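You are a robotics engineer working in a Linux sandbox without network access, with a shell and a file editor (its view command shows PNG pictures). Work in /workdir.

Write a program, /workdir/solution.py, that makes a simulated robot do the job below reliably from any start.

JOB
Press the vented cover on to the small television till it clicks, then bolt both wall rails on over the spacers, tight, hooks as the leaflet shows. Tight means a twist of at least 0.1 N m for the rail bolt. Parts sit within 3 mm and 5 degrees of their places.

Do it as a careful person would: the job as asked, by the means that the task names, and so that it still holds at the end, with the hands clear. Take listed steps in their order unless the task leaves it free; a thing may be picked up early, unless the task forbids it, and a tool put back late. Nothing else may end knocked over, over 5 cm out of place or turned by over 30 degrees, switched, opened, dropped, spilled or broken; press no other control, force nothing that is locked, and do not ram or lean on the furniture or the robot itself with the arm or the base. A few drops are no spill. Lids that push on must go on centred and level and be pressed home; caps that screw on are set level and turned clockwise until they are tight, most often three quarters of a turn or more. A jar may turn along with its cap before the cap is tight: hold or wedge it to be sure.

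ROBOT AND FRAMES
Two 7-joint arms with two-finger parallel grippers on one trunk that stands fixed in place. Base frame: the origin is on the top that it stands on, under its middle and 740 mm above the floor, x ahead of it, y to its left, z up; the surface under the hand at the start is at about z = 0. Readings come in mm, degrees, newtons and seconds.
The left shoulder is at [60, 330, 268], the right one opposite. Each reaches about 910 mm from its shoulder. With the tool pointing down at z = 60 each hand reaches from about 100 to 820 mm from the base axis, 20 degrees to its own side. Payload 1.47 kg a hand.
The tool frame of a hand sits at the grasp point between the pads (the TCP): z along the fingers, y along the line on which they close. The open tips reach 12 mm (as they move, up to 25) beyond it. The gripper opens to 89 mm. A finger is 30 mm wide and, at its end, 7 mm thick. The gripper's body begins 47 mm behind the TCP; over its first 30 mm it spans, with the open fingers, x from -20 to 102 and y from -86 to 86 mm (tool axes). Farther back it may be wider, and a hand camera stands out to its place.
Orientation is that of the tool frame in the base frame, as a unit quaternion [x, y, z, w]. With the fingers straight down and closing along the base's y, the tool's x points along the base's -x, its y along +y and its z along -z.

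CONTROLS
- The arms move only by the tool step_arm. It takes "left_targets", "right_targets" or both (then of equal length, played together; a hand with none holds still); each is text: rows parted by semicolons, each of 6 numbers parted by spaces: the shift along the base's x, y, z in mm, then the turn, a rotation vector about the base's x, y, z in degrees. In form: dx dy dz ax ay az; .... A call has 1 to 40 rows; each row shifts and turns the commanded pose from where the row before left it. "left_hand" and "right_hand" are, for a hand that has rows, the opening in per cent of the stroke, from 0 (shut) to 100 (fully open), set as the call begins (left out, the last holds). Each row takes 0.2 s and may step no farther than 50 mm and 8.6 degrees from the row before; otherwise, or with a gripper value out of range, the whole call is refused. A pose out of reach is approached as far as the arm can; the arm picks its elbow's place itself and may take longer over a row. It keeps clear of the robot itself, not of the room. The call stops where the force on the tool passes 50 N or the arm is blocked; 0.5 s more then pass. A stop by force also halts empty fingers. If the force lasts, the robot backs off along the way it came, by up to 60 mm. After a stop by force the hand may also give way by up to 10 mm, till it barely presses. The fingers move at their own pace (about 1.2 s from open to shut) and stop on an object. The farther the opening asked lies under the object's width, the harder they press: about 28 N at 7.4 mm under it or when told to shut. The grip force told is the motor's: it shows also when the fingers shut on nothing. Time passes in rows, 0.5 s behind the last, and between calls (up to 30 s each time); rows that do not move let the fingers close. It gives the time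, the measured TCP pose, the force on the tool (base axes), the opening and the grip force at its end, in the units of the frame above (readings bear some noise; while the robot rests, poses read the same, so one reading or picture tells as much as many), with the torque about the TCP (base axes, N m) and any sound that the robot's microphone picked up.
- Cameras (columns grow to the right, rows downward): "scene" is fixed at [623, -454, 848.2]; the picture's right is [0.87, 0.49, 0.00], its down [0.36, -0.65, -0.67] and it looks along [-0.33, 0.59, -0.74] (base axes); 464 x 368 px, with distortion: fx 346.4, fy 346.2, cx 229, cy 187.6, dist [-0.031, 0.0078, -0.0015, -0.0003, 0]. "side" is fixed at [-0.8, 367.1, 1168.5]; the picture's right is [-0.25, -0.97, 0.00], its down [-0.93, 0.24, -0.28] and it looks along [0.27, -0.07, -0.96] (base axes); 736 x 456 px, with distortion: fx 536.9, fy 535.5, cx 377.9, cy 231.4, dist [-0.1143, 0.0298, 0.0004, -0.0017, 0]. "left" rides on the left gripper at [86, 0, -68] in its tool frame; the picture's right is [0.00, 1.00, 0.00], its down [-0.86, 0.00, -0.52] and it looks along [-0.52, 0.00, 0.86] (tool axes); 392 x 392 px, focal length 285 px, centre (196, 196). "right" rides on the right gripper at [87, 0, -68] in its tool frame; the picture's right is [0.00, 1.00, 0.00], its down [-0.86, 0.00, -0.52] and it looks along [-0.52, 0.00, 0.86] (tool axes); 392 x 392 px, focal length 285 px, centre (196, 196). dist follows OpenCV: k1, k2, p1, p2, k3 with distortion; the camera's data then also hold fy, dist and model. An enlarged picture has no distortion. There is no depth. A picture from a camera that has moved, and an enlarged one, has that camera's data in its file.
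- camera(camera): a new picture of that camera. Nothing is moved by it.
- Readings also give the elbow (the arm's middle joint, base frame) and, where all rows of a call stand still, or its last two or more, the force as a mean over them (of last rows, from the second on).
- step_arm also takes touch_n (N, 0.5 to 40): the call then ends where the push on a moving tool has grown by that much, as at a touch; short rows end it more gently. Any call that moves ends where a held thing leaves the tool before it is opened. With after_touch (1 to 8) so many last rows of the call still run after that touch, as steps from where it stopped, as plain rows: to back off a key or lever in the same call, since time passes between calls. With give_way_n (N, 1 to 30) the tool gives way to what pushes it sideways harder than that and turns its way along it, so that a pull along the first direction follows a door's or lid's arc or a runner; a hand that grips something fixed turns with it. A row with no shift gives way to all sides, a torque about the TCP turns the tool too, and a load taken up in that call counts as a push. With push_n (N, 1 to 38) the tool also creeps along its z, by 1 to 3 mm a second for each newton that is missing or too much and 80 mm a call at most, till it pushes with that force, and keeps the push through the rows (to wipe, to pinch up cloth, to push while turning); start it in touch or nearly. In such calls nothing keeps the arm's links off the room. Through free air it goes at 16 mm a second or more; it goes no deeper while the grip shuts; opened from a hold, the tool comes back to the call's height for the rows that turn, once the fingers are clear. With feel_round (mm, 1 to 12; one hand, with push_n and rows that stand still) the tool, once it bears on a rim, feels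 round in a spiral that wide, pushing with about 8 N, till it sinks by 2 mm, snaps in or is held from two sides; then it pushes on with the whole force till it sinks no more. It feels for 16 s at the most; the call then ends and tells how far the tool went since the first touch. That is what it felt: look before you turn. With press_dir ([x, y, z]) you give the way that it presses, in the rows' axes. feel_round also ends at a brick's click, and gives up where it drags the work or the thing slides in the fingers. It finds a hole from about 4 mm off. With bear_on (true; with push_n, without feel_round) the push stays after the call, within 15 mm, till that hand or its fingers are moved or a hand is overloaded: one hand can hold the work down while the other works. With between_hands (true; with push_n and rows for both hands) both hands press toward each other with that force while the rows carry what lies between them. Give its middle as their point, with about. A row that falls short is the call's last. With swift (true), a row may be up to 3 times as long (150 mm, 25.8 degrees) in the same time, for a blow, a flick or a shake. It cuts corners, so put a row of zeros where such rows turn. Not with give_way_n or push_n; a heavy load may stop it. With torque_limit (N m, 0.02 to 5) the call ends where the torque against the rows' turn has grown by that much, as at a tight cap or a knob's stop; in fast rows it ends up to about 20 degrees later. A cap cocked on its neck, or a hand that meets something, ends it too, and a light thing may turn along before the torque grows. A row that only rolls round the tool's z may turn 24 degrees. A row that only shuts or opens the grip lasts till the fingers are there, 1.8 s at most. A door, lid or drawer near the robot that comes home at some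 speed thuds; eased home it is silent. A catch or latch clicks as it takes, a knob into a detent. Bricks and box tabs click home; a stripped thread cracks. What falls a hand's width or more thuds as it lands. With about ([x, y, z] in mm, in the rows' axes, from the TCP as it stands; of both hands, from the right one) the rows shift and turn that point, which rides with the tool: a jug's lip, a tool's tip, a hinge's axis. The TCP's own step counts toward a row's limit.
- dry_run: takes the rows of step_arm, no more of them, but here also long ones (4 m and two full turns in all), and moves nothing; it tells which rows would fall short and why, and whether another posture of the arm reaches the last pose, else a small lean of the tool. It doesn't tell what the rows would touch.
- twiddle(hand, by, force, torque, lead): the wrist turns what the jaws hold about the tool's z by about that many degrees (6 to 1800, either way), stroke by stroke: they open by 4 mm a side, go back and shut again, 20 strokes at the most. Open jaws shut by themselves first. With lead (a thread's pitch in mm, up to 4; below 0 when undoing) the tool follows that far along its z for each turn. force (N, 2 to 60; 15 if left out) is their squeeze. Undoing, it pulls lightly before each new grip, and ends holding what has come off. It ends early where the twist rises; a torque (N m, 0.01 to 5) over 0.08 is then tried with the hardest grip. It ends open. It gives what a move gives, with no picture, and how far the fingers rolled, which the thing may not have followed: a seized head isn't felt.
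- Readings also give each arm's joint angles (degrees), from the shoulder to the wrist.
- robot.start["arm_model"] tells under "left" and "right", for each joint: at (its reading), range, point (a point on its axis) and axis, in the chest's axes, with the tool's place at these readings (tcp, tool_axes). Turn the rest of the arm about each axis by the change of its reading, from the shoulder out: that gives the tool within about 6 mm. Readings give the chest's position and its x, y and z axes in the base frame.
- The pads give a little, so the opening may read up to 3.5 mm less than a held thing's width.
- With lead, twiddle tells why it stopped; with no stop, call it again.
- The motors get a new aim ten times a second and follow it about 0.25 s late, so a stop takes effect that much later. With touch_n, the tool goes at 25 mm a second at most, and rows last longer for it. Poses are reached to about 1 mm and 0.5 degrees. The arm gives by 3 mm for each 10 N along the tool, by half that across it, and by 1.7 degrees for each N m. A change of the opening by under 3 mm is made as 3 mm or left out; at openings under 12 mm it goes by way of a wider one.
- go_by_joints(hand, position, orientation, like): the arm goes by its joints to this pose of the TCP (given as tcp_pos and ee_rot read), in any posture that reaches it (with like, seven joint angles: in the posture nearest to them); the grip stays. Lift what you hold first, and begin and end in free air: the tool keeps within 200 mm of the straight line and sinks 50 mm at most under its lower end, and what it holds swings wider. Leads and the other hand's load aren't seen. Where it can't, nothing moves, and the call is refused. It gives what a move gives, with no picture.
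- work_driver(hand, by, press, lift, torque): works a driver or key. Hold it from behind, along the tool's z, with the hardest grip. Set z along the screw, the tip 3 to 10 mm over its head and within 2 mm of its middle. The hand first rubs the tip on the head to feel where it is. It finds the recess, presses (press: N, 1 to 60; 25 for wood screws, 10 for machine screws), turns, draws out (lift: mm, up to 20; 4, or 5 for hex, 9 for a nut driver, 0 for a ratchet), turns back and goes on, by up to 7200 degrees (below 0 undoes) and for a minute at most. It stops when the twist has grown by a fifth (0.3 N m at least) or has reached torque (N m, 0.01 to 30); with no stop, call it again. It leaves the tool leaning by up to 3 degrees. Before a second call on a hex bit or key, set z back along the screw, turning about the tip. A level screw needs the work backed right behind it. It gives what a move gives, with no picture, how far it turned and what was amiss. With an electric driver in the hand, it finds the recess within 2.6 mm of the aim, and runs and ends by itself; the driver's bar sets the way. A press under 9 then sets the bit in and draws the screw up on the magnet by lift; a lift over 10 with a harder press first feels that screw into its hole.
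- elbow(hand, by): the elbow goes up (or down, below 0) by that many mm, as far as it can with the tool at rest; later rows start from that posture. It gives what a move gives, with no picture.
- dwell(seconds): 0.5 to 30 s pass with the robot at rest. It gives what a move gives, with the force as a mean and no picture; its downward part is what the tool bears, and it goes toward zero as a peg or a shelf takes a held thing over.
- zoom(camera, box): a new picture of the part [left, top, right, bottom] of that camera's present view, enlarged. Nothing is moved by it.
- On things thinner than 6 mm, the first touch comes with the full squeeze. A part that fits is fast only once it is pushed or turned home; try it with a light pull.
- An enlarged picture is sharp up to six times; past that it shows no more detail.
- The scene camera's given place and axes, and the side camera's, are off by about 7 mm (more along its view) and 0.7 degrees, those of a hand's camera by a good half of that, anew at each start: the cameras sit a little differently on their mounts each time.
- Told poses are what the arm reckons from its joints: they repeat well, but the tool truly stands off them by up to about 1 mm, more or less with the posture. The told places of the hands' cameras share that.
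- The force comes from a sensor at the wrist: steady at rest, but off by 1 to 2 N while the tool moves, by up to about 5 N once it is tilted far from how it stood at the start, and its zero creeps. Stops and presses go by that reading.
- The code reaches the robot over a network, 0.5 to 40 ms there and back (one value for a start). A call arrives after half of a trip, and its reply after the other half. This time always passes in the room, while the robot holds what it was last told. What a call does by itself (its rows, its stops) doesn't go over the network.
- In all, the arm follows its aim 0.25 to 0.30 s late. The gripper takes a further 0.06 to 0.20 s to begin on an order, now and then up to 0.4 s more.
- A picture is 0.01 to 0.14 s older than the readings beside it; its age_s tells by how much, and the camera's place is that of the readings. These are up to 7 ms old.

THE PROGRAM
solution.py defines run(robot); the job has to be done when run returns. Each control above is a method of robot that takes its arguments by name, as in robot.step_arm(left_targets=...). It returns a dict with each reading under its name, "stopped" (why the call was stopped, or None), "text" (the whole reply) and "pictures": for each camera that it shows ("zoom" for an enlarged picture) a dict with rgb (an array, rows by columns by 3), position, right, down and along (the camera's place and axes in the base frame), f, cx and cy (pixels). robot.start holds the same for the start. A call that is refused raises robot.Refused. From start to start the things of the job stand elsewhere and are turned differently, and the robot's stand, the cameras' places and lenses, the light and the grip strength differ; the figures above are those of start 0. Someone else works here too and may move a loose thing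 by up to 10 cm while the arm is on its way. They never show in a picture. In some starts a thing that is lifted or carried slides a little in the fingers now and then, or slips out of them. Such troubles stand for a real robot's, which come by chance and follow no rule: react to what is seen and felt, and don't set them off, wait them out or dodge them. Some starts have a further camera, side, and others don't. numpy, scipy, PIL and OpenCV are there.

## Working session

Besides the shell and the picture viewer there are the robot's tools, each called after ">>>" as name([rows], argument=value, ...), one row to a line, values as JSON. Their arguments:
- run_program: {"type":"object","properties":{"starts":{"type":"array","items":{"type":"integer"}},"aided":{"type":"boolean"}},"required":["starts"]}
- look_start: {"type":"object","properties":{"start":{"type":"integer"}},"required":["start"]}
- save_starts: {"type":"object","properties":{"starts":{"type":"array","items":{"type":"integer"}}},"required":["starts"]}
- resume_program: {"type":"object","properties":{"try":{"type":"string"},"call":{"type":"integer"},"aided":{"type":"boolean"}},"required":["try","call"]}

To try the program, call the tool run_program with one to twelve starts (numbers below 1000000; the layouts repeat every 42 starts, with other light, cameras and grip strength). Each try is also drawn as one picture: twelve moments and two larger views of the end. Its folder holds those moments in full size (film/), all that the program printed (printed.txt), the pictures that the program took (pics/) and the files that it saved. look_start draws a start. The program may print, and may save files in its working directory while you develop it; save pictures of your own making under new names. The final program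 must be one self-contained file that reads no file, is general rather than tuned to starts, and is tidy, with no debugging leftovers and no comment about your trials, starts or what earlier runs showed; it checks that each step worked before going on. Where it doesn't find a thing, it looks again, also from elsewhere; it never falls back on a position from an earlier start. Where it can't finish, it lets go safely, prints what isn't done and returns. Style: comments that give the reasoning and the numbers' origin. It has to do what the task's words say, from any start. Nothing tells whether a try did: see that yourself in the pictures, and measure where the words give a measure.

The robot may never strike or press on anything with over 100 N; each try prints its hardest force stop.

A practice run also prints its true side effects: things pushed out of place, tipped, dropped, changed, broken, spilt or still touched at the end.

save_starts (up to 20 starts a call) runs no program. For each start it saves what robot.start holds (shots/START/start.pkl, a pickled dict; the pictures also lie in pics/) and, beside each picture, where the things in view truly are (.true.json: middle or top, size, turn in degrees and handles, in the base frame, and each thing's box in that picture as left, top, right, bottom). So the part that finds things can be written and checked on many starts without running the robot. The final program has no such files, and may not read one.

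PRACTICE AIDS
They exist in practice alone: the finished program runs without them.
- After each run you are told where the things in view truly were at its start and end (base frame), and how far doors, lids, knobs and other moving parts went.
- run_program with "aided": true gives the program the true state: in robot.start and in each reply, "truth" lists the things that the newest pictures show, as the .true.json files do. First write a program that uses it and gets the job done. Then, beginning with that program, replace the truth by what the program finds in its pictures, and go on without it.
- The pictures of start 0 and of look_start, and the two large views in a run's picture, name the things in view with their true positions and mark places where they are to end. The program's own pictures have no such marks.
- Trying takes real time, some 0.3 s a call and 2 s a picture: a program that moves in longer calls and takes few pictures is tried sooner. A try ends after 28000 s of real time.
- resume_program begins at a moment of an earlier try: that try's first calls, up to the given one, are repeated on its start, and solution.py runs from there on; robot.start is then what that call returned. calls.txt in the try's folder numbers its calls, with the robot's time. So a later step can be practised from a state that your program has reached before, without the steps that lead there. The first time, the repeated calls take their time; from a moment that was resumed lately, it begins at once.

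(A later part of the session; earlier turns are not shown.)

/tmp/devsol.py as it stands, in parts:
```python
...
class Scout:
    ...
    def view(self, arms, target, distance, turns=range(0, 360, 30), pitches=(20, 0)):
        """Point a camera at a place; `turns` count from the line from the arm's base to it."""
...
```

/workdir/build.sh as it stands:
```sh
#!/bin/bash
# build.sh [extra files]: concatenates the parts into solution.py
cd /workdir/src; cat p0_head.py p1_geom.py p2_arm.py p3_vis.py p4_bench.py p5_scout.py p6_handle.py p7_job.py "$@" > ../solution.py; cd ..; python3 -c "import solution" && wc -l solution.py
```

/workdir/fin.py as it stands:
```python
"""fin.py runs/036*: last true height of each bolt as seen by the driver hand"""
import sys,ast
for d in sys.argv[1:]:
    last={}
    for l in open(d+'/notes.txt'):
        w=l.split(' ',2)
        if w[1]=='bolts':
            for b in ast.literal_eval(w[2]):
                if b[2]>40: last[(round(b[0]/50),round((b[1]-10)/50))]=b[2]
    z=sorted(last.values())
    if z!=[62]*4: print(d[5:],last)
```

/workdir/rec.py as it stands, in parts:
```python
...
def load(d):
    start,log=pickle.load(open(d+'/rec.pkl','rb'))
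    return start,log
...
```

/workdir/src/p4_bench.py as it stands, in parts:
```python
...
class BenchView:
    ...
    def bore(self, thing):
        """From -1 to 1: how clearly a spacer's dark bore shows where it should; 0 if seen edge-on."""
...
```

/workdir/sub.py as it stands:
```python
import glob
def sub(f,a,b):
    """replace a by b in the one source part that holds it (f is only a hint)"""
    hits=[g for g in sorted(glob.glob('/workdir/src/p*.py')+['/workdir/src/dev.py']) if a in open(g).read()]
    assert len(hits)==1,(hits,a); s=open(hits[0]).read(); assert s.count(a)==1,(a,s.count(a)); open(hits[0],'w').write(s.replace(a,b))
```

>>> run_program(starts=[347,348,349,350,351,352,353,354,355,356,357,358])

```text
start 347: the program ran to its end; ended at 645 s after 469 calls; force stops 0; side effects: none; picture: runs/053_start347/film.png
truly, at the start (base frame, mm): rail spacer middle [274.0, 758.0, 7.0], turned -166.0 degrees; rail spacer middle [331.0, 729.0, 7.0], turned -108.0 degrees; rail spacer middle [398.0, 535.0, 7.0], turned -139.0 degrees; rail spacer middle [557.0, 754.0, 7.0], turned -162.0 degrees; short wall rail middle [377.0, -101.0, 13.0], turned -96.0 degrees; short wall rail middle [101.0, -98.0, 13.0], turned 1.0 degrees; vented cover middle [249.0, 555.0, 19.0], turned 177.0 degrees; rail bolt middle [103.0, -242.0, 13.0], turned 63.0 degrees; rail bolt middle [163.0, -250.0, 13.0], turned -150.0 degrees; rail bolt middle [492.0, -345.0, 13.0], turned -51.0 degrees; electric cross screwdriver middle [581.0, -122.0, 159.0], turned -95.0 degrees; way bar (green end pushed in: it drives in; red: o middle [576.0, -121.0, 108.0], slid to 5.0 (shut -5.0, open 5.0); electric cross screwdriver shaft middle [582.0, -122.0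, 55.0], turned to 0.0 degrees (shut 0.0, open 360.0); tool block middle [582.0, -122.0, 35.0], turned -95.0 degrees; leaflet middle [628.0, 192.0, 133.0], turned -91.0 degrees; coin middle [120.0, 1002.0, 209.0], turned -90.0 degrees
truly, at the end (base frame, mm): rail spacer middle [301.0, 260.0, 62.0], turned 104.0 degrees; rail spacer middle [400.0, 160.0, 62.0], turned 133.0 degrees; rail spacer middle [401.0, 260.0, 62.0], turned 131.0 degrees; rail spacer middle [301.0, 160.0, 62.0], turned 64.0 degrees; short wall rail middle [350.0, 260.0, 82.0], turned -91.0 degrees; short wall rail middle [349.0, 160.0, 82.0], turned -90.0 degrees; vented cover middle [350.0, 210.0, 56.0], turned -90.0 degrees; rail bolt middle [401.0, 260.0, 62.0], turned 128.0 degrees; rail bolt middle [400.0, 160.0, 62.0], turned 89.0 degrees; rail bolt middle [300.0, 160.0, 62.0], turned -103.0 degrees
truly, parts that move: way bar (green end pushed in: it drives in; red: o slides from -5 (shut) to 5 (open) mm: 5 at the start, 5 to 5 on the way, 5 at the end; electric cross screwdriver shaft turns from 0 (shut) to 360 (open) degrees: 0 at the start, -7649.9 to 0 on the way, -7649.9 at the end
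329 TROUBLE fit_bolt (3,) the hand has no room at the bolt
347 TROUBLE fit_bolt (3,) the bolt has been moved
387 TROUBLE fit_bolt (3,) a bolt had first to be moved to a free spot
Done: the cover is on and both rails are bolted tight.
calls 469 cpu 53

start 348: the program ran to its end; ended at 554 s after 390 calls; force stops 0; side effects: none; picture: runs/053_start348/film.png
truly, at the start (base frame, mm): rail spacer middle [461.0, 411.0, 7.0], turned 1.0 degrees; rail spacer middle [448.0, 492.0, 7.0], turned 174.0 degrees; rail spacer middle [412.0, 514.0, 7.0], turned -115.0 degrees; short wall rail middle [322.0, -173.0, 13.0], turned -88.0 degrees; short wall rail middle [300.0, -259.0, 13.0], turned 86.0 degrees; vented cover middle [293.0, 471.0, 19.0], turned -174.0 degrees; rail bolt middle [433.0, -240.0, 13.0], turned 65.0 degrees; rail bolt middle [244.0, -403.0, 13.0], turned 113.0 degrees; rail bolt middle [177.0, -26.0, 13.0], turned -148.0 degrees; rail bolt middle [232.0, -353.0, 13.0], turned 116.0 degrees; electric cross screwdriver middle [509.0, -221.0, 159.0], turned -95.0 degrees; way bar (green end pushed in: it drives in; red: o middle [504.0, -220.0, 108.0], slid to 5.0 (shut -5.0, open 5.0); leaflet middle [631.0, 110.0, 133.0], turned -90.0 degrees; electric cross screwdriver shaft middle [510.0, -221.0, 55.0], turned to 0.0 degrees (shut 0.0, open 360.0); small television middle [357.0, 110.0, 33.0], turned -90.0 degrees; tool block middle [510.0, -221.0, 35.0], turned -95.0 degrees
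truly, at the end (base frame, mm): rail spacer middle [298.0, 161.0, 62.0], turned -104.0 degrees; rail spacer middle [299.0, 60.0, 62.0], turned 99.0 degrees; rail spacer middle [399.0, 60.0, 62.0], turned -115.0 degrees; short wall rail middle [349.0, 160.0, 82.0], turned -91.0 degrees; short wall rail middle [349.0, 60.0, 82.0], turned -91.0 degrees; vented cover middle [349.0, 110.0, 56.0], turned -90.0 degrees; coin middle [170.0, 892.0, 209.0], turned -90.0 degrees; coin middle [120.0, 902.0, 209.0], turned -90.0 degrees
truly, parts that move: way bar (green end pushed in: it drives in; red: o slides from -5 (shut) to 5 (open) mm: 5 at the start, 5 to 5 on the way, 5 at the end; electric cross screwdriver shaft turns from 0 (shut) to 360 (open) degrees: 0 at the start, -7663.1 to 0 on the way, -7663.1 at the end
Done: the cover is on and both rails are bolted tight.
calls 390 cpu 36

start 349: the program ran to its end; ended at 590 s after 427 calls; force stops 0; side effects: none; picture: runs/053_start349/film.png
truly, at the start (base frame, mm): rail spacer middle [435.0, 286.0, 7.0], turned -32.0 degrees; rail spacer middle [181.0, 79.0, 7.0], turned 59.0 degrees; rail spacer middle [415.0, 94.0, 7.0], turned 151.0 degrees; rail spacer middle [301.0, 88.0, 7.0], turned 1.0 degrees; short wall rail middle [332.0, -477.0, 13.0], turned -89.0 degrees; short wall rail middle [80.0, -507.0, 13.0], turned -167.0 degrees; vented cover middle [280.0, 246.0, 19.0], turned -128.0 degrees; rail bolt middle [427.0, -528.0, 13.0], turned 42.0 degrees; rail bolt middle [478.0, -484.0, 13.0], turned -119.0 degrees; rail bolt middle [481.0, -565.0, 13.0], turned -53.0 degrees; rail bolt middle [469.0, -605.0, 13.0], turned -139.0 degrees; leaflet middle [631.0, -190.0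, 133.0], turned -90.0 degrees; small television middle [357.0, -190.0, 33.0], turned -90.0 degrees; cross screwdriver middle [547.0, 159.0, 15.0], turned -81.0 degrees; electric cross screwdriver middle [555.0, -490.0, 159.0], turned -75.0 degrees; way bar (green end pushed in: it drives in; red: o middle [550.0, -492.0, 108.0], slid to 5.0 (shut -5.0, open 5.0)
truly, at the end (base frame, mm): rail spacer middle [400.0, -240.0, 62.0], turned -77.0 degrees; rail spacer middle [300.0, -240.0, 62.0], turned 84.0 degrees; rail spacer middle [299.0, -139.0, 62.0], turned -15.0 degrees; short wall rail middle [351.0, -140.0, 82.0], turned -90.0 degrees; short wall rail middle [351.0, -240.0, 82.0], turned -90.0 degrees; vented cover middle [350.0, -190.0, 56.0], turned -90.0 degrees; rail bolt middle [300.0, -140.0, 62.0], turned 8.0 degrees; rail bolt middle [400.0, -140.0, 62.0], turned -14.0 degrees; rail bolt middle [400.0, -240.0, 62.0], turned -7.0 degrees; rail bolt middle [300.0, -240.0, 62.0], turned -50.0 degrees
truly, parts that move: way bar (green end pushed in: it drives in; red: o slides from -5 (shut) to 5 (open) mm: 5 at the start, 5 to 5 on the way, 5 at the end; electric cross screwdriver shaft turns from 0 (shut) to 360 (open) degrees: 0 at the start, -7671 to 0 on the way, -7671 at the end
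Done: the cover is on and both rails are bolted tight.
calls 427 cpu 42

start 350: the program ran to its end; ended at 601 s after 429 calls; force stops 0; side effects: none; picture: runs/053_start350/film.png
truly, at the start (base frame, mm): rail spacer middle [431.0, 581.0, 7.0], turned -37.0 degrees; rail spacer middle [424.0, 435.0, 7.0], turned 98.0 degrees; rail spacer middle [456.0, 673.0, 7.0], turned 22.0 degrees; rail spacer middle [60.0, 224.0, 7.0], turned -85.0 degrees; short wall rail middle [310.0, -187.0, 13.0], turned -91.0 degrees; short wall rail middle [385.0, -361.0, 13.0], turned 106.0 degrees; vented cover middle [210.0, 524.0, 19.0], turned -107.0 degrees; rail bolt middle [109.0, -125.0, 13.0], turned 136.0 degrees; rail bolt middle [281.0, -250.0, 13.0], turned -112.0 degrees; rail bolt middle [158.0, -265.0, 13.0], turned 170.0 degrees; rail bolt middle [187.0, -270.0, 13.0], turned -61.0 degrees; leaflet middle [581.0, 110.0, 133.0], turned -90.0 degrees; electric cross screwdriver middle [468.0, -214.0, 159.0], turned -85.0 degrees; way bar (green end pushed in: it drives in; red: o middle [463.0, -214.0, 108.0], slid to 5.0 (shut -5.0, open 5.0); small television middle [307.0, 110.0, 33.0], turned -90.0 degrees; electric cross screwdriver shaft middle [468.0, -214.0, 55.0], turned to 0.0 degrees (shut 0.0, open 360.0)
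truly, at the end (base frame, mm): rail spacer middle [250.0, 61.0, 62.0], turned -172.0 degrees; rail spacer middle [351.0, 61.0, 62.0], turned 24.0 degrees; rail spacer middle [350.0, 161.0, 62.0], turned 2.0 degrees; rail spacer middle [249.0, 161.0, 62.0], turned 35.0 degrees; short wall rail middle [300.0, 61.0, 82.0], turned -90.0 degrees; short wall rail middle [299.0, 161.0, 82.0], turned -90.0 degrees; vented cover middle [300.0, 111.0, 56.0], turned -90.0 degrees; rail bolt middle [350.0, 161.0, 62.0], turned 17.0 degrees; rail bolt middle [250.0, 61.0, 62.0], turned -173.0 degrees; coin middle [120.0, 892.0, 209.0], turned -90.0 degrees; coin middle [70.0, 902.0, 209.0], turned -90.0 degrees
truly, parts that move: way bar (green end pushed in: it drives in; red: o slides from -5 (shut) to 5 (open) mm: 5 at the start, 5 to 5 on the way, 5 at the end; electric cross screwdriver shaft turns from 0 (shut) to 360 (open) degrees: 0 at the start, -7641.1 to 0 on the way, -7641.1 at the end
90 TROUBLE fit_spacer (0,) the spacer has been moved
Done: the cover is on and both rails are bolted tight.
calls 429 cpu 41

start 351: the program ran to its end; ended at 565 s after 403 calls; force stops 0; side effects: none; picture: runs/053_start351/film.png
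truly, at the start (base frame, mm): rail spacer middle [526.0, 466.0, 7.0], turned -74.0 degrees; rail spacer middle [366.0, 309.0, 7.0], turned -84.0 degrees; rail spacer middle [466.0, 433.0, 7.0], turned 22.0 degrees; rail spacer middle [531.0, 369.0, 7.0], turned 24.0 degrees; short wall rail middle [191.0, -223.0, 13.0], turned 84.0 degrees; short wall rail middle [321.0, -292.0, 13.0], turned 91.0 degrees; vented cover middle [310.0, 420.0, 19.0], turned -87.0 degrees; rail bolt middle [184.0, -448.0, 13.0], turned 164.0 degrees; rail bolt middle [431.0, -435.0, 13.0], turned 70.0 degrees; rail bolt middle [488.0, -376.0, 13.0], turned 17.0 degrees; rail bolt middle [176.0, -329.0, 13.0], turned -154.0 degrees; electric cross screwdriver middle [506.0, -269.0, 159.0], turned -57.0 degrees; way bar (green end pushed in: it drives in; red: o middle [502.0, -271.0, 108.0], slid to 5.0 (shut -5.0, open 5.0); cross screwdriver middle [597.0, 426.0, 15.0], turned -96.0 degrees; small television middle [357.0, 60.0, 33.0], turned -90.0 degrees; electric cross screwdriver shaft middle [506.0, -268.0, 55.0], turned to 0.0 degrees (shut 0.0, open 360.0)
truly, at the end (base frame, mm): rail spacer middle [300.0, 10.0, 62.0], turned -88.0 degrees; rail spacer middle [400.0, 110.0, 62.0], turned -144.0 degrees; rail spacer middle [300.0, 109.0, 62.0], turned -23.0 degrees; rail spacer middle [400.0, 9.0, 62.0], turned -37.0 degrees; short wall rail middle [351.0, 9.0, 82.0], turned -90.0 degrees; short wall rail middle [350.0, 110.0, 82.0], turned -90.0 degrees; vented cover middle [350.0, 60.0, 56.0], turned -90.0 degrees; rail bolt middle [300.0, 110.0, 62.0], turned 133.0 degrees; rail bolt middle [300.0, 10.0, 62.0], turned 28.0 degrees; rail bolt middle [400.0, 10.0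, 62.0], turned 64.0 degrees; rail bolt middle [400.0, 110.0, 62.0], turned 116.0 degrees; job card middle [-20.0, 882.0, 208.0], turned 0.0 degrees
truly, parts that move: way bar (green end pushed in: it drives in; red: o slides from -5 (shut) to 5 (open) mm: 5 at the start, 5 to 5 on the way, 5 at the end; electric cross screwdriver shaft turns from 0 (shut) to 360 (open) degrees: 0 at the start, -7751.6 to 0 on the way, -7751.5 at the end
Done: the cover is on and both rails are bolted tight.
calls 403 cpu 42

start 352: the program ran to its end; ended at 802 s after 638 calls; force stops 0; side effects: none; picture: runs/053_start352/film.png
truly, at the start (base frame, mm): rail spacer middle [524.0, 516.0, 7.0], turned 5.0 degrees; rail spacer middle [458.0, 665.0, 7.0], turned -75.0 degrees; rail spacer middle [449.0, 439.0, 7.0], turned -165.0 degrees; rail spacer middle [491.0, 472.0, 7.0], turned 12.0 degrees; short wall rail middle [292.0, -157.0, 13.0], turned 89.0 degrees; short wall rail middle [330.0, -248.0, 13.0], turned 89.0 degrees; vented cover middle [217.0, 483.0, 19.0], turned 11.0 degrees; rail bolt middle [421.0, -197.0, 13.0], turned 47.0 degrees; rail bolt middle [262.0, -393.0, 13.0], turned -13.0 degrees; electric cross screwdriver middle [494.0, -210.0, 159.0], turned -77.0 degrees; way bar (green end pushed in: it drives in; red: o middle [489.0, -211.0, 108.0], slid to 5.0 (shut -5.0, open 5.0); leaflet middle [631.0, 110.0, 133.0], turned -90.0 degrees; electric cross screwdriver shaft middle [494.0, -210.0, 55.0], turned to 0.0 degrees (shut 0.0, open 360.0); small television middle [357.0, 110.0, 33.0], turned -90.0 degrees; tool block middle [495.0, -210.0, 35.0], turned -77.0 degrees; cross screwdriver middle [638.0, 447.0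, 15.0], turned -73.0 degrees
truly, at the end (base frame, mm): rail spacer middle [301.0, 60.0, 62.0], turned -70.0 degrees; rail spacer middle [401.0, 159.0, 62.0], turned 81.0 degrees; rail spacer middle [300.0, 160.0, 62.0], turned 119.0 degrees; rail spacer middle [400.0, 60.0, 62.0], turned -36.0 degrees; short wall rail middle [352.0, 60.0, 82.0], turned -91.0 degrees; short wall rail middle [350.0, 159.0, 82.0], turned -90.0 degrees; vented cover middle [350.0, 110.0, 56.0], turned -90.0 degrees; rail bolt middle [400.0, 160.0, 62.0], turned 167.0 degrees; coin middle [170.0, 892.0, 209.0], turned -90.0 degrees; coin middle [120.0, 902.0, 209.0], turned -90.0 degrees
truly, parts that move: way bar (green end pushed in: it drives in; red: o slides from -5 (shut) to 5 (open) mm: 5 at the start, 5 to 5 on the way, 5 at the end; electric cross screwdriver shaft turns from 0 (shut) to 360 (open) degrees: 0 at the start, -7670.1 to 0 on the way, -7670.1 at the end
94 TROUBLE fit_spacer (0,) the spacer slipped out of the fingers
184 TROUBLE fit_spacer (3,) the spacer is not where it was
202 TROUBLE fit_spacer (3,) the spacer has been moved
220 TROUBLE fit_spacer (3,) the spacer has been moved
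238 TROUBLE fit_spacer (3,) the spacer has been moved
256 TROUBLE fit_spacer (3,) the spacer has been moved
286 TROUBLE fit_spacer (3,) a spacer had first to be moved to a free spot
314 TROUBLE fit_spacer (3,) a spacer had first to be moved to a free spot
441 TROUBLE fit_bolt (1,) the right arm was stopped: stopped (right hand): the held thing left the tool; the commanded pose is now the measured one
522 TROUBLE fit_bolt (3,) a bolt had first to be moved to a free spot
552 TROUBLE fit_bolt (3,) a bolt had first to be moved to a free spot
Done: the cover is on and both rails are bolted tight.
calls 638 cpu 76

start 353: the program ran to its end; ended at 558 s after 398 calls; force stops 0; side effects: none; picture: runs/053_start353/film.png
truly, at the start (base frame, mm): rail spacer middle [333.0, 323.0, 7.0], turned 65.0 degrees; rail spacer middle [420.0, 531.0, 7.0], turned -70.0 degrees; rail spacer middle [471.0, 397.0, 7.0], turned 126.0 degrees; rail spacer middle [245.0, 328.0, 7.0], turned 41.0 degrees; short wall rail middle [279.0, -228.0, 13.0], turned -87.0 degrees; short wall rail middle [287.0, -300.0, 13.0], turned 94.0 degrees; vented cover middle [171.0, 480.0, 19.0], turned 175.0 degrees; rail bolt middle [537.0, -345.0, 13.0], turned 171.0 degrees; rail bolt middle [405.0, -433.0, 13.0], turned -37.0 degrees; rail bolt middle [191.0, -424.0, 13.0], turned -173.0 degrees; electric cross screwdriver middle [551.0, -241.0, 159.0], turned -65.0 degrees; way bar (green end pushed in: it drives in; red: o middle [547.0, -243.0, 108.0], slid to 5.0 (shut -5.0, open 5.0); electric cross screwdriver shaft middle [552.0, -241.0, 55.0], turned to 0.0 degrees (shut 0.0, open 360.0); tool block middle [552.0, -241.0, 35.0], turned -65.0 degrees; small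 television middle [357.0, 60.0, 33.0], turned -90.0 degrees; leaflet middle [629.0, 61.0, 133.0], turned -90.0 degrees
truly, at the end (base frame, mm): rail spacer middle [401.0, 9.0, 62.0], turned 66.0 degrees; rail spacer middle [399.0, 109.0, 62.0], turned -67.0 degrees; rail spacer middle [300.0, 9.0, 62.0], turned 110.0 degrees; rail spacer middle [299.0, 109.0, 62.0], turned -35.0 degrees; short wall rail middle [349.0, 109.0, 82.0], turned -90.0 degrees; short wall rail middle [350.0, 10.0, 82.0], turned -90.0 degrees; vented cover middle [350.0, 60.0, 56.0], turned -90.0 degrees; rail bolt middle [400.0, 10.0, 62.0], turned -98.0 degrees; rail bolt middle [300.0, 110.0, 62.0], turned 144.0 degrees; job card middle [-20.0, 882.0, 208.0], turned 0.0 degrees
truly, parts that move: way bar (green end pushed in: it drives in; red: o slides from -5 (shut) to 5 (open) mm: 5 at the start, 5 to 5 on the way, 5 at the end; electric cross screwdriver shaft turns from 0 (shut) to 360 (open) degrees: 0 at the start, -7720.8 to 0 on the way, -7720.8 at the end
Done: the cover is on and both rails are bolted tight.
calls 398 cpu 36

start 354: the program ran to its end; ended at 561 s after 416 calls; force stops 0; side effects: none; picture: runs/053_start354/film.png
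truly, at the start (base frame, mm): rail spacer middle [480.0, 278.0, 7.0], turned -81.0 degrees; rail spacer middle [153.0, -14.0, 7.0], turned 104.0 degrees; rail spacer middle [483.0, 343.0, 7.0], turned 88.0 degrees; rail spacer middle [469.0, 232.0, 7.0], turned -82.0 degrees; short wall rail middle [118.0, -546.0, 13.0], turned 56.0 degrees; short wall rail middle [154.0, -161.0, 13.0], turned -161.0 degrees; vented cover middle [269.0, 366.0, 19.0], turned 105.0 degrees; rail bolt middle [431.0, -384.0, 13.0], turned -116.0 degrees; rail bolt middle [413.0, -450.0, 13.0], turned 142.0 degrees; rail bolt middle [337.0, -400.0, 13.0], turned 44.0 degrees; rail bolt middle [538.0, -532.0, 13.0], turned 34.0 degrees; small television middle [357.0, -90.0, 33.0], turned -90.0 degrees; electric cross screwdriver middle [550.0, -442.0, 159.0], turned -94.0 degrees; way bar (green end pushed in: it drives in; red: o middle [546.0, -442.0, 108.0], slid to 5.0 (shut -5.0, open 5.0); leaflet middle [631.0, -90.0, 133.0], turned -90.0 degrees; cross screwdriver middle [551.0, 241.0, 15.0], turned -76.0 degrees
truly, at the end (base frame, mm): rail spacer middle [400.0, -141.0, 62.0], turned -127.0 degrees; rail spacer middle [300.0, -140.0, 62.0], turned 14.0 degrees; rail spacer middle [300.0, -40.0, 62.0], turned -157.0 degrees; short wall rail middle [350.0, -40.0, 82.0], turned -90.0 degrees; short wall rail middle [350.0, -140.0, 82.0], turned -90.0 degrees; vented cover middle [350.0, -90.0, 56.0], turned -90.0 degrees; rail bolt middle [300.0, -40.0, 62.0], turned -102.0 degrees; rail bolt middle [400.0, -140.0, 62.0], turned 143.0 degrees; rail bolt middle [400.0, -40.0, 62.0], turned 34.0 degrees; rail bolt middle [300.0, -140.0, 62.0], turned 83.0 degrees
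truly, parts that move: way bar (green end pushed in: it drives in; red: o slides from -5 (shut) to 5 (open) mm: 5 at the start, 5 to 5 on the way, 5 at the end; electric cross screwdriver shaft turns from 0 (shut) to 360 (open) degrees: 0 at the start, -7622.9 to 0 on the way, -7622.9 at the end
Done: the cover is on and both rails are bolted tight.
calls 416 cpu 42

start 355: the program ran to its end; ended at 576 s after 414 calls; force stops 0; side effects: none; picture: runs/053_start355/film.png
truly, at the start (base frame, mm): rail spacer middle [413.0, 524.0, 7.0], turned -50.0 degrees; rail spacer middle [405.0, 562.0, 7.0], turned -135.0 degrees; rail spacer middle [303.0, 396.0, 7.0], turned 17.0 degrees; rail spacer middle [360.0, 426.0, 7.0], turned -91.0 degrees; short wall rail middle [254.0, -181.0, 13.0], turned -88.0 degrees; short wall rail middle [380.0, -244.0, 13.0], turned 92.0 degrees; vented cover middle [242.0, 527.0, 19.0], turned 80.0 degrees; rail bolt middle [278.0, -356.0, 13.0], turned 24.0 degrees; rail bolt middle [436.0, -333.0, 13.0], turned 150.0 degrees; rail bolt middle [120.0, -185.0, 13.0], turned -47.0 degrees; rail bolt middle [415.0, -373.0, 13.0], turned 180.0 degrees; electric cross screwdriver middle [553.0, -252.0, 159.0], turned -101.0 degrees; way bar (green end pushed in: it drives in; red: o middle [549.0, -251.0, 108.0], slid to 5.0 (shut -5.0, open 5.0); leaflet middle [631.0, 110.0, 133.0], turned -90.0 degrees; small television middle [357.0, 110.0, 33.0], turned -90.0 degrees; electric cross screwdriver shaft middle [554.0, -252.0, 55.0], turned to 0.0 degrees (shut 0.0, open 360.0)
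truly, at the end (base frame, mm): rail spacer middle [400.0, 60.0, 62.0], turned -125.0 degrees; rail spacer middle [301.0, 60.0, 62.0], turned -179.0 degrees; rail spacer middle [400.0, 160.0, 62.0], turned 35.0 degrees; rail spacer middle [300.0, 159.0, 62.0], turned -151.0 degrees; short wall rail middle [349.0, 159.0, 82.0], turned -90.0 degrees; short wall rail middle [350.0, 59.0, 82.0], turned -90.0 degrees; vented cover middle [350.0, 110.0, 56.0], turned -90.0 degrees; rail bolt middle [300.0, 160.0, 62.0], turned -52.0 degrees; rail bolt middle [400.0, 60.0, 62.0], turned -160.0 degrees; rail bolt middle [400.0, 160.0, 62.0], turned 164.0 degrees; rail bolt middle [300.0, 60.0, 62.0], turned -151.0 degrees
truly, parts that move: way bar (green end pushed in: it drives in; red: o slides from -5 (shut) to 5 (open) mm: 5 at the start, 5 to 5 on the way, 5 at the end; electric cross screwdriver shaft turns from 0 (shut) to 360 (open) degrees: 0 at the start, -7643.8 to 0 on the way, -7643.8 at the end
Done: the cover is on and both rails are bolted tight.
calls 414 cpu 42

start 356: the program ran to its end; ended at 675 s after 464 calls; force stops 0; side effects: none; picture: runs/053_start356/film.png
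truly, at the start (base frame, mm): rail spacer middle [422.0, 323.0, 7.0], turned 77.0 degrees; rail spacer middle [461.0, 321.0, 7.0], turned -116.0 degrees; rail spacer middle [362.0, 410.0, 7.0], turned -100.0 degrees; rail spacer middle [493.0, 454.0, 7.0], turned 75.0 degrees; short wall rail middle [349.0, -290.0, 13.0], turned -91.0 degrees; short wall rail middle [325.0, -355.0, 13.0], turned 82.0 degrees; vented cover middle [216.0, 385.0, 19.0], turned -91.0 degrees; rail bolt middle [178.0, -469.0, 13.0], turned -62.0 degrees; rail bolt middle [344.0, -478.0, 13.0], turned 73.0 degrees; small television middle [357.0, 10.0, 33.0], turned -90.0 degrees; leaflet middle [631.0, 10.0, 133.0], turned -90.0 degrees
truly, at the end (base frame, mm): rail spacer middle [401.0, -40.0, 62.0], turned 19.0 degrees; rail spacer middle [301.0, -40.0, 62.0], turned -166.0 degrees; rail spacer middle [301.0, 61.0, 62.0], turned -157.0 degrees; rail spacer middle [401.0, 61.0, 62.0], turned 1.0 degrees; short wall rail middle [352.0, -39.0, 82.0], turned -90.0 degrees; short wall rail middle [351.0, 61.0, 82.0], turned -90.0 degrees; vented cover middle [351.0, 10.0, 56.0], turned -90.0 degrees; rail bolt middle [401.0, -40.0, 62.0], turned -90.0 degrees; rail bolt middle [301.0, -40.0, 62.0], turned 27.0 degrees; coin middle [170.0, 792.0, 209.0], turned -90.0 degrees; coin middle [120.0, 802.0, 209.0], turned -90.0 degrees
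truly, parts that move: way bar (green end pushed in: it drives in; red: o slides from -5 (shut) to 5 (open) mm: 5 at the start, 5 to 5 on the way, 5 at the end; electric cross screwdriver shaft turns from 0 (shut) to 360 (open) degrees: 0 at the start, -8714.4 to 0 on the way, -8714.4 at the end
162 TROUBLE fit_spacer (2,) the spacer has been moved
236 TROUBLE fit_rail (2, 3) the right arm was stopped: stopped (right hand): the held thing left the tool; the commanded pose is now the measured one
Done: the cover is on and both rails are bolted tight.
calls 464 cpu 88

start 357: the program ran to its end; ended at 605 s after 442 calls; force stops 0; side effects: none; picture: runs/053_start357/film.png
truly, at the start (base frame, mm): rail spacer middle [367.0, 647.0, 7.0], turned -112.0 degrees; rail spacer middle [356.0, 568.0, 7.0], turned 131.0 degrees; rail spacer middle [350.0, 700.0, 7.0], turned 131.0 degrees; rail spacer middle [251.0, 490.0, 7.0], turned -179.0 degrees; short wall rail middle [148.0, -167.0, 13.0], turned 163.0 degrees; short wall rail middle [432.0, -137.0, 13.0], turned 7.0 degrees; vented cover middle [181.0, 627.0, 19.0], turned 23.0 degrees; rail bolt middle [485.0, -150.0, 13.0], turned 75.0 degrees; rail bolt middle [283.0, -97.0, 13.0], turned 76.0 degrees; rail bolt middle [223.0, -283.0, 13.0], turned 141.0 degrees; rail bolt middle [398.0, -305.0, 13.0], turned -139.0 degrees; electric cross screwdriver middle [607.0, -89.0, 159.0], turned -57.0 degrees; way bar (green end pushed in: it drives in; red: o middle [603.0, -92.0, 108.0], slid to 5.0 (shut -5.0, open 5.0); small television middle [357.0, 210.0, 33.0], turned -90.0 degrees; electric cross screwdriver shaft middle [608.0, -89.0, 55.0], turned to 0.0 degrees (shut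 0.0, open 360.0); leaflet middle [631.0, 210.0, 133.0], turned -90.0 degrees
truly, at the end (base frame, mm): rail spacer middle [401.0, 160.0, 62.0], turned 142.0 degrees; rail spacer middle [301.0, 260.0, 62.0], turned 131.0 degrees; rail spacer middle [300.0, 160.0, 62.0], turned 86.0 degrees; rail spacer middle [401.0, 261.0, 62.0], turned 166.0 degrees; short wall rail middle [350.0, 260.0, 82.0], turned -90.0 degrees; short wall rail middle [351.0, 160.0, 82.0], turned -91.0 degrees; vented cover middle [350.0, 210.0, 56.0], turned -90.0 degrees; rail bolt middle [400.0, 260.0, 62.0], turned 30.0 degrees; rail bolt middle [300.0, 260.0, 62.0], turned 50.0 degrees; rail bolt middle [300.0, 160.0, 62.0], turned -114.0 degrees
truly, parts that move: way bar (green end pushed in: it drives in; red: o slides from -5 (shut) to 5 (open) mm: 5 at the start, 5 to 5 on the way, 5 at the end; electric cross screwdriver shaft turns from 0 (shut) to 360 (open) degrees: 0 at the start, -7597.6 to 0 on the way, -7597.6 at the end
Done: the cover is on and both rails are bolted tight.
calls 442 cpu 57

start 358: the program ran to its end; ended at 577 s after 409 calls; force stops 0; side effects: none; picture: runs/053_start358/film.png
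truly, at the start (base frame, mm): rail spacer middle [381.0, 578.0, 7.0], turned 61.0 degrees; rail spacer middle [449.0, 606.0, 7.0], turned 134.0 degrees; rail spacer middle [138.0, 476.0, 7.0], turned 152.0 degrees; rail spacer middle [476.0, 484.0, 7.0], turned 13.0 degrees; short wall rail middle [311.0, -70.0, 13.0], turned -87.0 degrees; short wall rail middle [332.0, -141.0, 13.0], turned 86.0 degrees; vented cover middle [235.0, 673.0, 19.0], turned 132.0 degrees; electric cross screwdriver middle [558.0, -136.0, 159.0], turned -72.0 degrees; way bar (green end pushed in: it drives in; red: o middle [554.0, -137.0, 108.0], slid to 5.0 (shut -5.0, open 5.0); leaflet middle [631.0, 210.0, 133.0], turned -90.0 degrees; small television middle [357.0, 210.0, 33.0], turned -90.0 degrees; electric cross screwdriver shaft middle [559.0, -135.0, 55.0], turned to 0.0 degrees (shut 0.0, open 360.0); tool block middle [559.0, -135.0, 35.0], turned -72.0 degrees; cross screwdriver middle [554.0, 601.0, 15.0], turned -88.0 degrees
truly, at the end (base frame, mm): rail spacer middle [401.0, 160.0, 62.0], turned 1.0 degrees; rail spacer middle [300.0, 160.0, 62.0], turned 119.0 degrees; rail spacer middle [401.0, 260.0, 62.0], turned 92.0 degrees; rail spacer middle [301.0, 260.0, 62.0], turned -33.0 degrees; short wall rail middle [350.0, 260.0, 82.0], turned -90.0 degrees; short wall rail middle [351.0, 159.0, 82.0], turned -90.0 degrees; vented cover middle [350.0, 210.0, 56.0], turned -90.0 degrees
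truly, parts that move: way bar (green end pushed in: it drives in; red: o slides from -5 (shut) to 5 (open) mm: 5 at the start, 5 to 5 on the way, 5 at the end; electric cross screwdriver shaft turns from 0 (shut) to 360 (open) degrees: 0 at the start, -7734.6 to 0 on the way, -7734.6 at the end
Done: the cover is on and both rails are bolted tight.
calls 409 cpu 43
```

```bash
cd /workdir && python3 fin.py runs/053*; python3 summ.py runs/053_start352 runs/053_start347 runs/053_start356 | cut -c1-1800; sed -n '/^184/,/^33[0-9]/p' runs/053_start352/notes.txt | cut -c1-150 | head -90
```

```text
053_start347 {}
053_start348 {}
053_start349 {}
053_start350 {}
053_start351 {}
053_start352 {}
053_start353 {}
053_start354 {}
053_start355 {}
053_start356 {}
053_start357 {}
053_start358 {}
053_start352 calls 634 | 45 cal left 32 0.38 err [-2.356, 1.245, 1.774, 0.197, -0.24, -0.286] tv [ | 72 hand cover 1 [ 0. 0. -5.8] 0.9 0.7 | 94!fit_spacer (0,) the spacer slipped out of the fingers | 184!fit_spacer (3,) the spacer is not where it was | 202!fit_spacer (3,) the spacer has been moved | 220!fit_spacer (3,) the spacer has been moved | 238!fit_spacer (3,) the spacer has been moved | 256!fit_spacer (3,) the spacer has been moved | 286!fit_spacer (3,) a spacer had first to be moved to a free spot | 314!fit_spacer (3,) a spacer had first to be moved to a free spot | 397 rail error (array([ 1.3, -0.1]), -0.31) | 441!fit_bolt (1,) the right arm was stopped: stopped (right hand): the held thing left the tool; the commanded pose is now the measured one | 522!fit_bolt (3,) a bolt had first to be moved to a free spot | 552!fit_bolt (3,) a bolt had first to be moved to a free spot | 577 bolt touch 2.2 [-1.8 -0.4] | 628 hand driver 1 [ 0. 0. -4.3] 0.0 1.0
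053_start347 calls 465 | 319 bolt touch 2.5 [ 0.6 -0.1] | 329!fit_bolt (3,) the hand has no room at the bolt | 347!fit_bolt (3,) the bolt has been moved | 387!fit_bolt (3,) a bolt had first to be moved to a free spot
053_start356 calls 460 | 89 hand cover 1 [ 0. -2.1 1.3] 4.1 0.55 | 162!fit_spacer (2,) the spacer has been moved | 236!fit_rail (2, 3) the right arm was stopped: stopped (right hand): the held thing left the tool; the commanded pose is now the measured one | 381 bolt touch 2.4 [-1.7 0.6] | 406 bolt touch 2.0 [-0.6 0.9]
184 TROUBLE fit_spacer (3,) the spacer is not where it was
196 bore 0.08 1.0
196 measure spacer 1.0 [ 0.7 -0.1  0. ]
199 bore -1.0 1.0
199 measure spacer 0 [1.2 0.7 0. ]
202 TROUBLE fit_spacer (3,) the spacer has been moved
214 bore 0.03 1.0
214 measure spacer 1.0 [ 0.7 -1.9 -0. ]
217 bore -1.0 1.0
217 measure spacer 0 [0.8 0.  0. ]
220 TROUBLE fit_spacer (3,) the spacer has been moved
232 bore -0.01 1.0
232 measure spacer 1.0 [ 1.1 -0.6 -0. ]
235 bore -1.0 1.0
235 measure spacer 0 [0.2 0.5 0. ]
238 TROUBLE fit_spacer (3,) the spacer has been moved
250 bore 0.5 1.0
250 measure spacer 1.0 [ 1.3 -0.3 -0. ]
253 bore -1.0 1.0
253 measure spacer 0 [0.1 0.1 0. ]
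256 TROUBLE fit_spacer (3,) the spacer has been moved
268 bore 0.8 1.0
268 measure spacer 1.0 [ 0.8 -0.5 -0. ]
271 bore 0.21 1.0
271 measure spacer 1.0 [0.5 0.2 0. ]
278 grip spacer left 14.8 [ 0.3  0.4 -0.2] 15
280 in hand spacer 1 [ 0.  -0.   0.1] -1.1 0.97
282 in hand spacer 1 [-0.   0.   0.1] -1.1 0.99
286 TROUBLE fit_spacer (3,) a spacer had first to be moved to a free spot
298 bore 1.0 1.0
298 measure spacer 1.0 [ 0.2 -0.3 -0. ]
301 bore 1.0 1.0
301 measure spacer 1.0 [ 1.8 -0.3  0. ]
304 grip spacer left 14.8 [0.5 0.5 0.3] 20
306 in hand spacer 1 [ 0.   0.2 -1.1] 1.4 0.67
310 in hand spacer 1 [ 0.   0.2 -0.5] 0.8 0.89
314 TROUBLE fit_spacer (3,) a spacer had first to be moved to a free spot
320 bore 1.0 1.0
320 measure spacer 1.0 [ 0.5 -0.2  0. ]
323 bore 1.0 1.0
323 measure spacer 1.0 [-0.4 -0.6  0. ]
330 grip spacer left 14.8 [-0.   0.6  0.1] 0
```

```bash
cd /workdir && cat log.py | head -30; cat /tmp/m.py; ls runs/053_start352/pics | sed -n 100,150p | tr '\n' ' '; sed -n '/^94 /,/^184/p' runs/053_start352/notes.txt | cut -c1-150 | tail -22
```

```text
import sys,numpy as np
from rec import load
st,log=load(sys.argv[1]); a,b=int(sys.argv[2]),int(sys.argv[3])
for i,(n,kw,r) in enumerate(log,1):
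    if not a<=i<=b: continue
    if isinstance(r,str): print(i,n,{k:np.round(v,1).tolist() if isinstance(v,list) else v for k,v in kw.items()},'REFUSED',r); continue
    if n=='zoom':
        if len(sys.argv)>4: print(i,'zoom',kw['box'])
        continue
    if n=='dry_run': print(i,'dry',r['text'][:150]); continue
    side=kw.get('hand') or ('left' if 'left_targets' in kw else 'right')
    o={k:v for k,v in kw.items() if not k.endswith('targets') and k not in('hand','position','orientation','like','press_dir')}
    t=kw.get(side+'_targets'); tot=np.array([x.split() for x in t.split(';')],float).sum(0).round(1)[:3].tolist() if t else ''
    ex=[l for l in r['text'].split('\n') if not l.startswith(('left','right','chest','time','head pan'))]
    print(i,n[:4],side[0],tot,*[f'{k}={v if not isinstance(v,float) else round(v,1)}' for k,v in o.items()],'t',round(r['time']),'p',np.round(r[side+'_tcp_pos'],1).tolist(),'F',np.round(r[side+'_ft_force'],1).tolist(),'o',r[side+'_opening'],*[e[:110] for e in ex])
import sys,glob,os,cv2,numpy as np
run,a,b=sys.argv[1],int(sys.argv[2]),int(sys.argv[3]); cols=int(sys.argv[4]) if len(sys.argv)>4 else 6; S=int(sys.argv[5]) if len(sys.argv)>5 else 250
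fs=[f for f in sorted(glob.glob(run+'/pics/*.png')) if a<=int(os.path.basename(f)[:3])<=b]
ims=[]
for f in fs:
    im=cv2.resize(cv2.imread(f),(S,S),interpolation=cv2.INTER_AREA)
    im=(255*(im/255.)**0.7).astype(np.uint8)
    cv2.putText(im,os.path.basename(f)[:3],(3,15),0,0.5,(0,255,255),1); ims.append(im)
while len(ims)%cols: ims.append(np.zeros_like(ims[0]))
cv2.imwrite('v/a.png',np.vstack([np.hstack(ims[i:i+cols]) for i in range(0,len(ims),cols)]))
144_zoom.png 149_zoom.json 149_zoom.png 153_zoom.json 153_zoom.png 154_zoom.json 154_zoom.png 157_zoom.json 157_zoom.png 166_zoom.json 166_zoom.png 168_zoom.json 168_zoom.png 172_zoom.json 172_zoom.png 173_zoom.json 173_zoom.png 181_zoom.json 181_zoom.png 183_zoom.json 183_zoom.png 184_zoom.json 184_zoom.png 187_zoom.json 187_zoom.png 196_zoom.json 196_zoom.png 198_zoom.json 198_zoom.png 200_zoom.json 200_zoom.png 201_zoom.json 201_zoom.png 207_zoom.json 207_zoom.png 210_zoom.json 210_zoom.png 211_zoom.json 211_zoom.png 212_zoom.json 212_zoom.png 218_zoom.json 218_zoom.png 219_zoom.json 219_zoom.png 220_zoom.json 220_zoom.png 221_zoom.json 221_zoom.png 222_zoom.json 222_zoom.png 147 in hand spacer 1 [0. 0. 0.] -0.1 0.81
148   ring 1.0 0.7
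148 mark 1 boss [ 0.3 -0.2]
152 spacer touch -0.3
155   ring 0.97 0.94
155 mark 1 spacer [0.1 0. ]
158 bore 1.0 1.0
158 measure spacer 1.0 [0.2 0.4 0. ]
161 bore 1.0 1.0
161 measure spacer 1.0 [ 0.3 -0.4  0. ]
168 grip spacer left 15.5 [ 0.1  0.1 -0.3] 0
169 in hand spacer 0 [-0.6  0.   0. ] 0.0 0.96
171 in hand spacer 1 [-0.  0. -0.] -0.2 0.99
173 in hand spacer 1 [ 0.  -0.1 -0. ] -0.0 0.94
174   ring 1.0 1.76
174 mark 2 boss [0.3 0. ]
176 spacer touch 0.2
179   ring 1.0 1.1
179 mark 2 spacer [-0.  -0.2]
183 bore -1.0 0.56
183 measure spacer 0 [ 1.4 -2.6  0. ]
184 TROUBLE fit_spacer (3,) the spacer is not where it was
```

```bash
cd /workdir && cat > /tmp/m2.py <<'EOF'
import sys,cv2,numpy as np
sys.path.insert(0,'/workdir')
from rec import load
st,log=load(sys.argv[1]); calls=[int(x) for x in sys.argv[3:]]; cols=int(sys.argv[2]); S=260
ims=[]
for c in calls:
    n,kw,r=log[c-1]
    if n!='zoom': print(c,'not zoom',n); continue
    im=cv2.imdecode(r['pictures']['zoom']['rgb'],1)[...,::-1]
    im=cv2.resize(np.ascontiguousarray(im),(S,S),interpolation=cv2.INTER_AREA); im=(255*(im/255.)**0.7).astype(np.uint8)
    cv2.putText(im,str(c),(3,15),0,0.5,(0,255,255),1); ims.append(im)
while len(ims)%cols: ims.append(np.zeros_like(ims[0]))
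cv2.imwrite('v/a.png',np.vstack([np.hstack(ims[i:i+cols]) for i in range(0,len(ims),cols)]))
EOF
python3 /tmp/m2.py runs/053_start352 5 183 184 196 199 214 217 232 235 250 253 268 271 298 301 320
```

```text
(no output)
```

View /workdir/v/a.png

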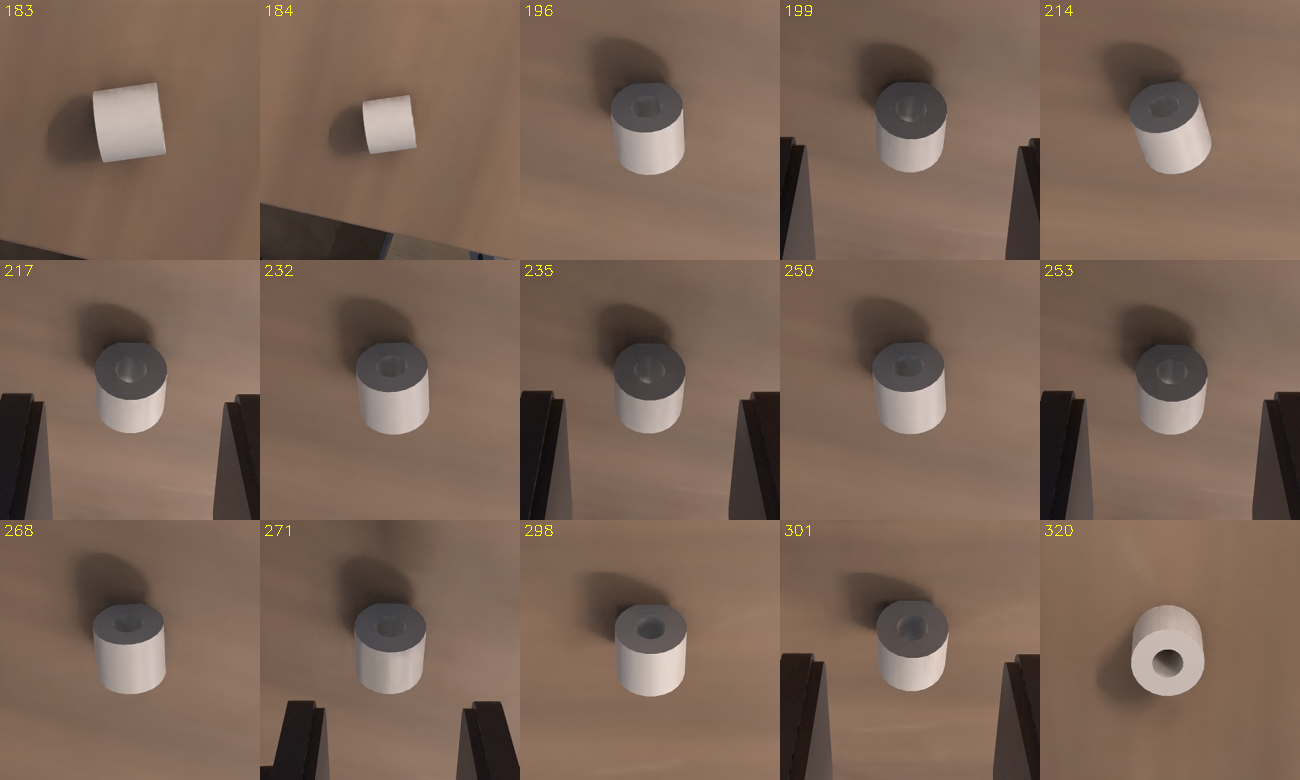

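```bash
cd /workdir && cat > /tmp/e.py <<'EOF'
from sub import sub
sub('', '''            if view.bore(replace(thing, pose=pose)) < -0.5:      # it does not stand or lie as it seemed to
                agreement = 0
''', '''            # Without its bore a spacer does not stand or lie as it seemed to. But the end of one
            # that lies may be in shade, and then a flawless outline has to do.
            if view.bore(replace(thing, pose=pose)) < -0.5 and not (thing.toppled and agreement > 0.9):
                agreement = 0
''')
sub('', '''ATTEMPTS = 8            # for each step: enough for three different grips''', '''ATTEMPTS = 12           # for each step: enough to stand a part up and then try three grips''')
EOF
PYTHONPATH=/workdir python3 /tmp/e.py && ./build.sh dev.py; sed -n '/^441/,/^56[0-9]/p' runs/053_start352/notes.txt | cut -c1-170 | head -70
```

```text
2302 solution.py
441 TROUBLE fit_bolt (1,) the right arm was stopped: stopped (right hand): the held thing left the tool; the commanded pose is now the measured one
448 survey right [354. -74. 425.] {'cover': 0, 'spacer': 0, 'rail': 0, 'bolt': 3, 'driver': 1, 'bolt block': 1, 'other': 1}
451 bore 0.0 1.0
451 measure bolt 1.0 [-0.2  0.4  0. ]
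454 bore 0.0 0.8
454 measure bolt 0.8 [0.5 0.7 0. ]
460 grip bolt right 10.4 [-0.1  0.4 -0.4] 20
461 in hand bolt 0 [ 0.3  0.  -0. ] 0.0 0.96
463 in hand bolt 1 [ 0.  -0.   0.1] 0.1 0.96
466 in hand bolt 1 [-0.   0.   0.2] 0.3 0.89
467   slot 0.87 1.0 [ 1.5 -0.3]
469 bolt touch 1.4 [-1.   0.1]
472   ring 0.82 2.22
472 mark 1 bolt [-0.7  0.7]
476 bore 0.0 0.65
476 measure bolt 0.65 [-0.5 -1.4  0. ]
479 bore 0.0 0.66
479 measure bolt 0.66 [-0.1  0.3  0. ]
486 grip bolt right 10.7 [ 0. -0.  0.] 20
487 in hand bolt 0 [-1.3  0.1  0. ] 0.0 1.0
489 in hand bolt 1 [ 0. -0.  0.] -0.9 0.96
492 in hand bolt 1 [ 0. -0.  0.] -0.7 0.98
494   slot 0.83 1.0 [0.3 0.3]
496 bolt touch 0.7 [-0.5 -0.2]
499   ring 0.8 1.81
499 mark 2 bolt [0.1 0. ]
510 bore 0.0 0.79
510 measure bolt 0.79 [ 0.2 -0.5  0. ]
513 bore 0.0 0.72
513 measure bolt 0.72 [-0.7  0.8  0. ]
516 grip bolt right 26.3 [ 0.1  0.5 -0. ] 15
522 TROUBLE fit_bolt (3,) a bolt had first to be moved to a free spot
535 bore 0.0 0.64
535 measure bolt 0.64 [-0.5  0.3 -0. ]
538 bore 0.0 0.64
538 measure bolt 0.64 [-0.6 -0.3  0. ]
541 grip bolt right 10.4 [ 0.4 -0.1 -0.1] 24
543 in hand bolt 1 [-0.   0.  -1.9] 1.0 0.98
548 in hand bolt 1 [ 0.   0.1 -0.1] 1.0 0.93
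552 TROUBLE fit_bolt (3,) a bolt had first to be moved to a free spot
558 bore 0.0 0.72
558 measure bolt 0.72 [0.9 0.6 0. ]
561 bore 0.0 0.69
```

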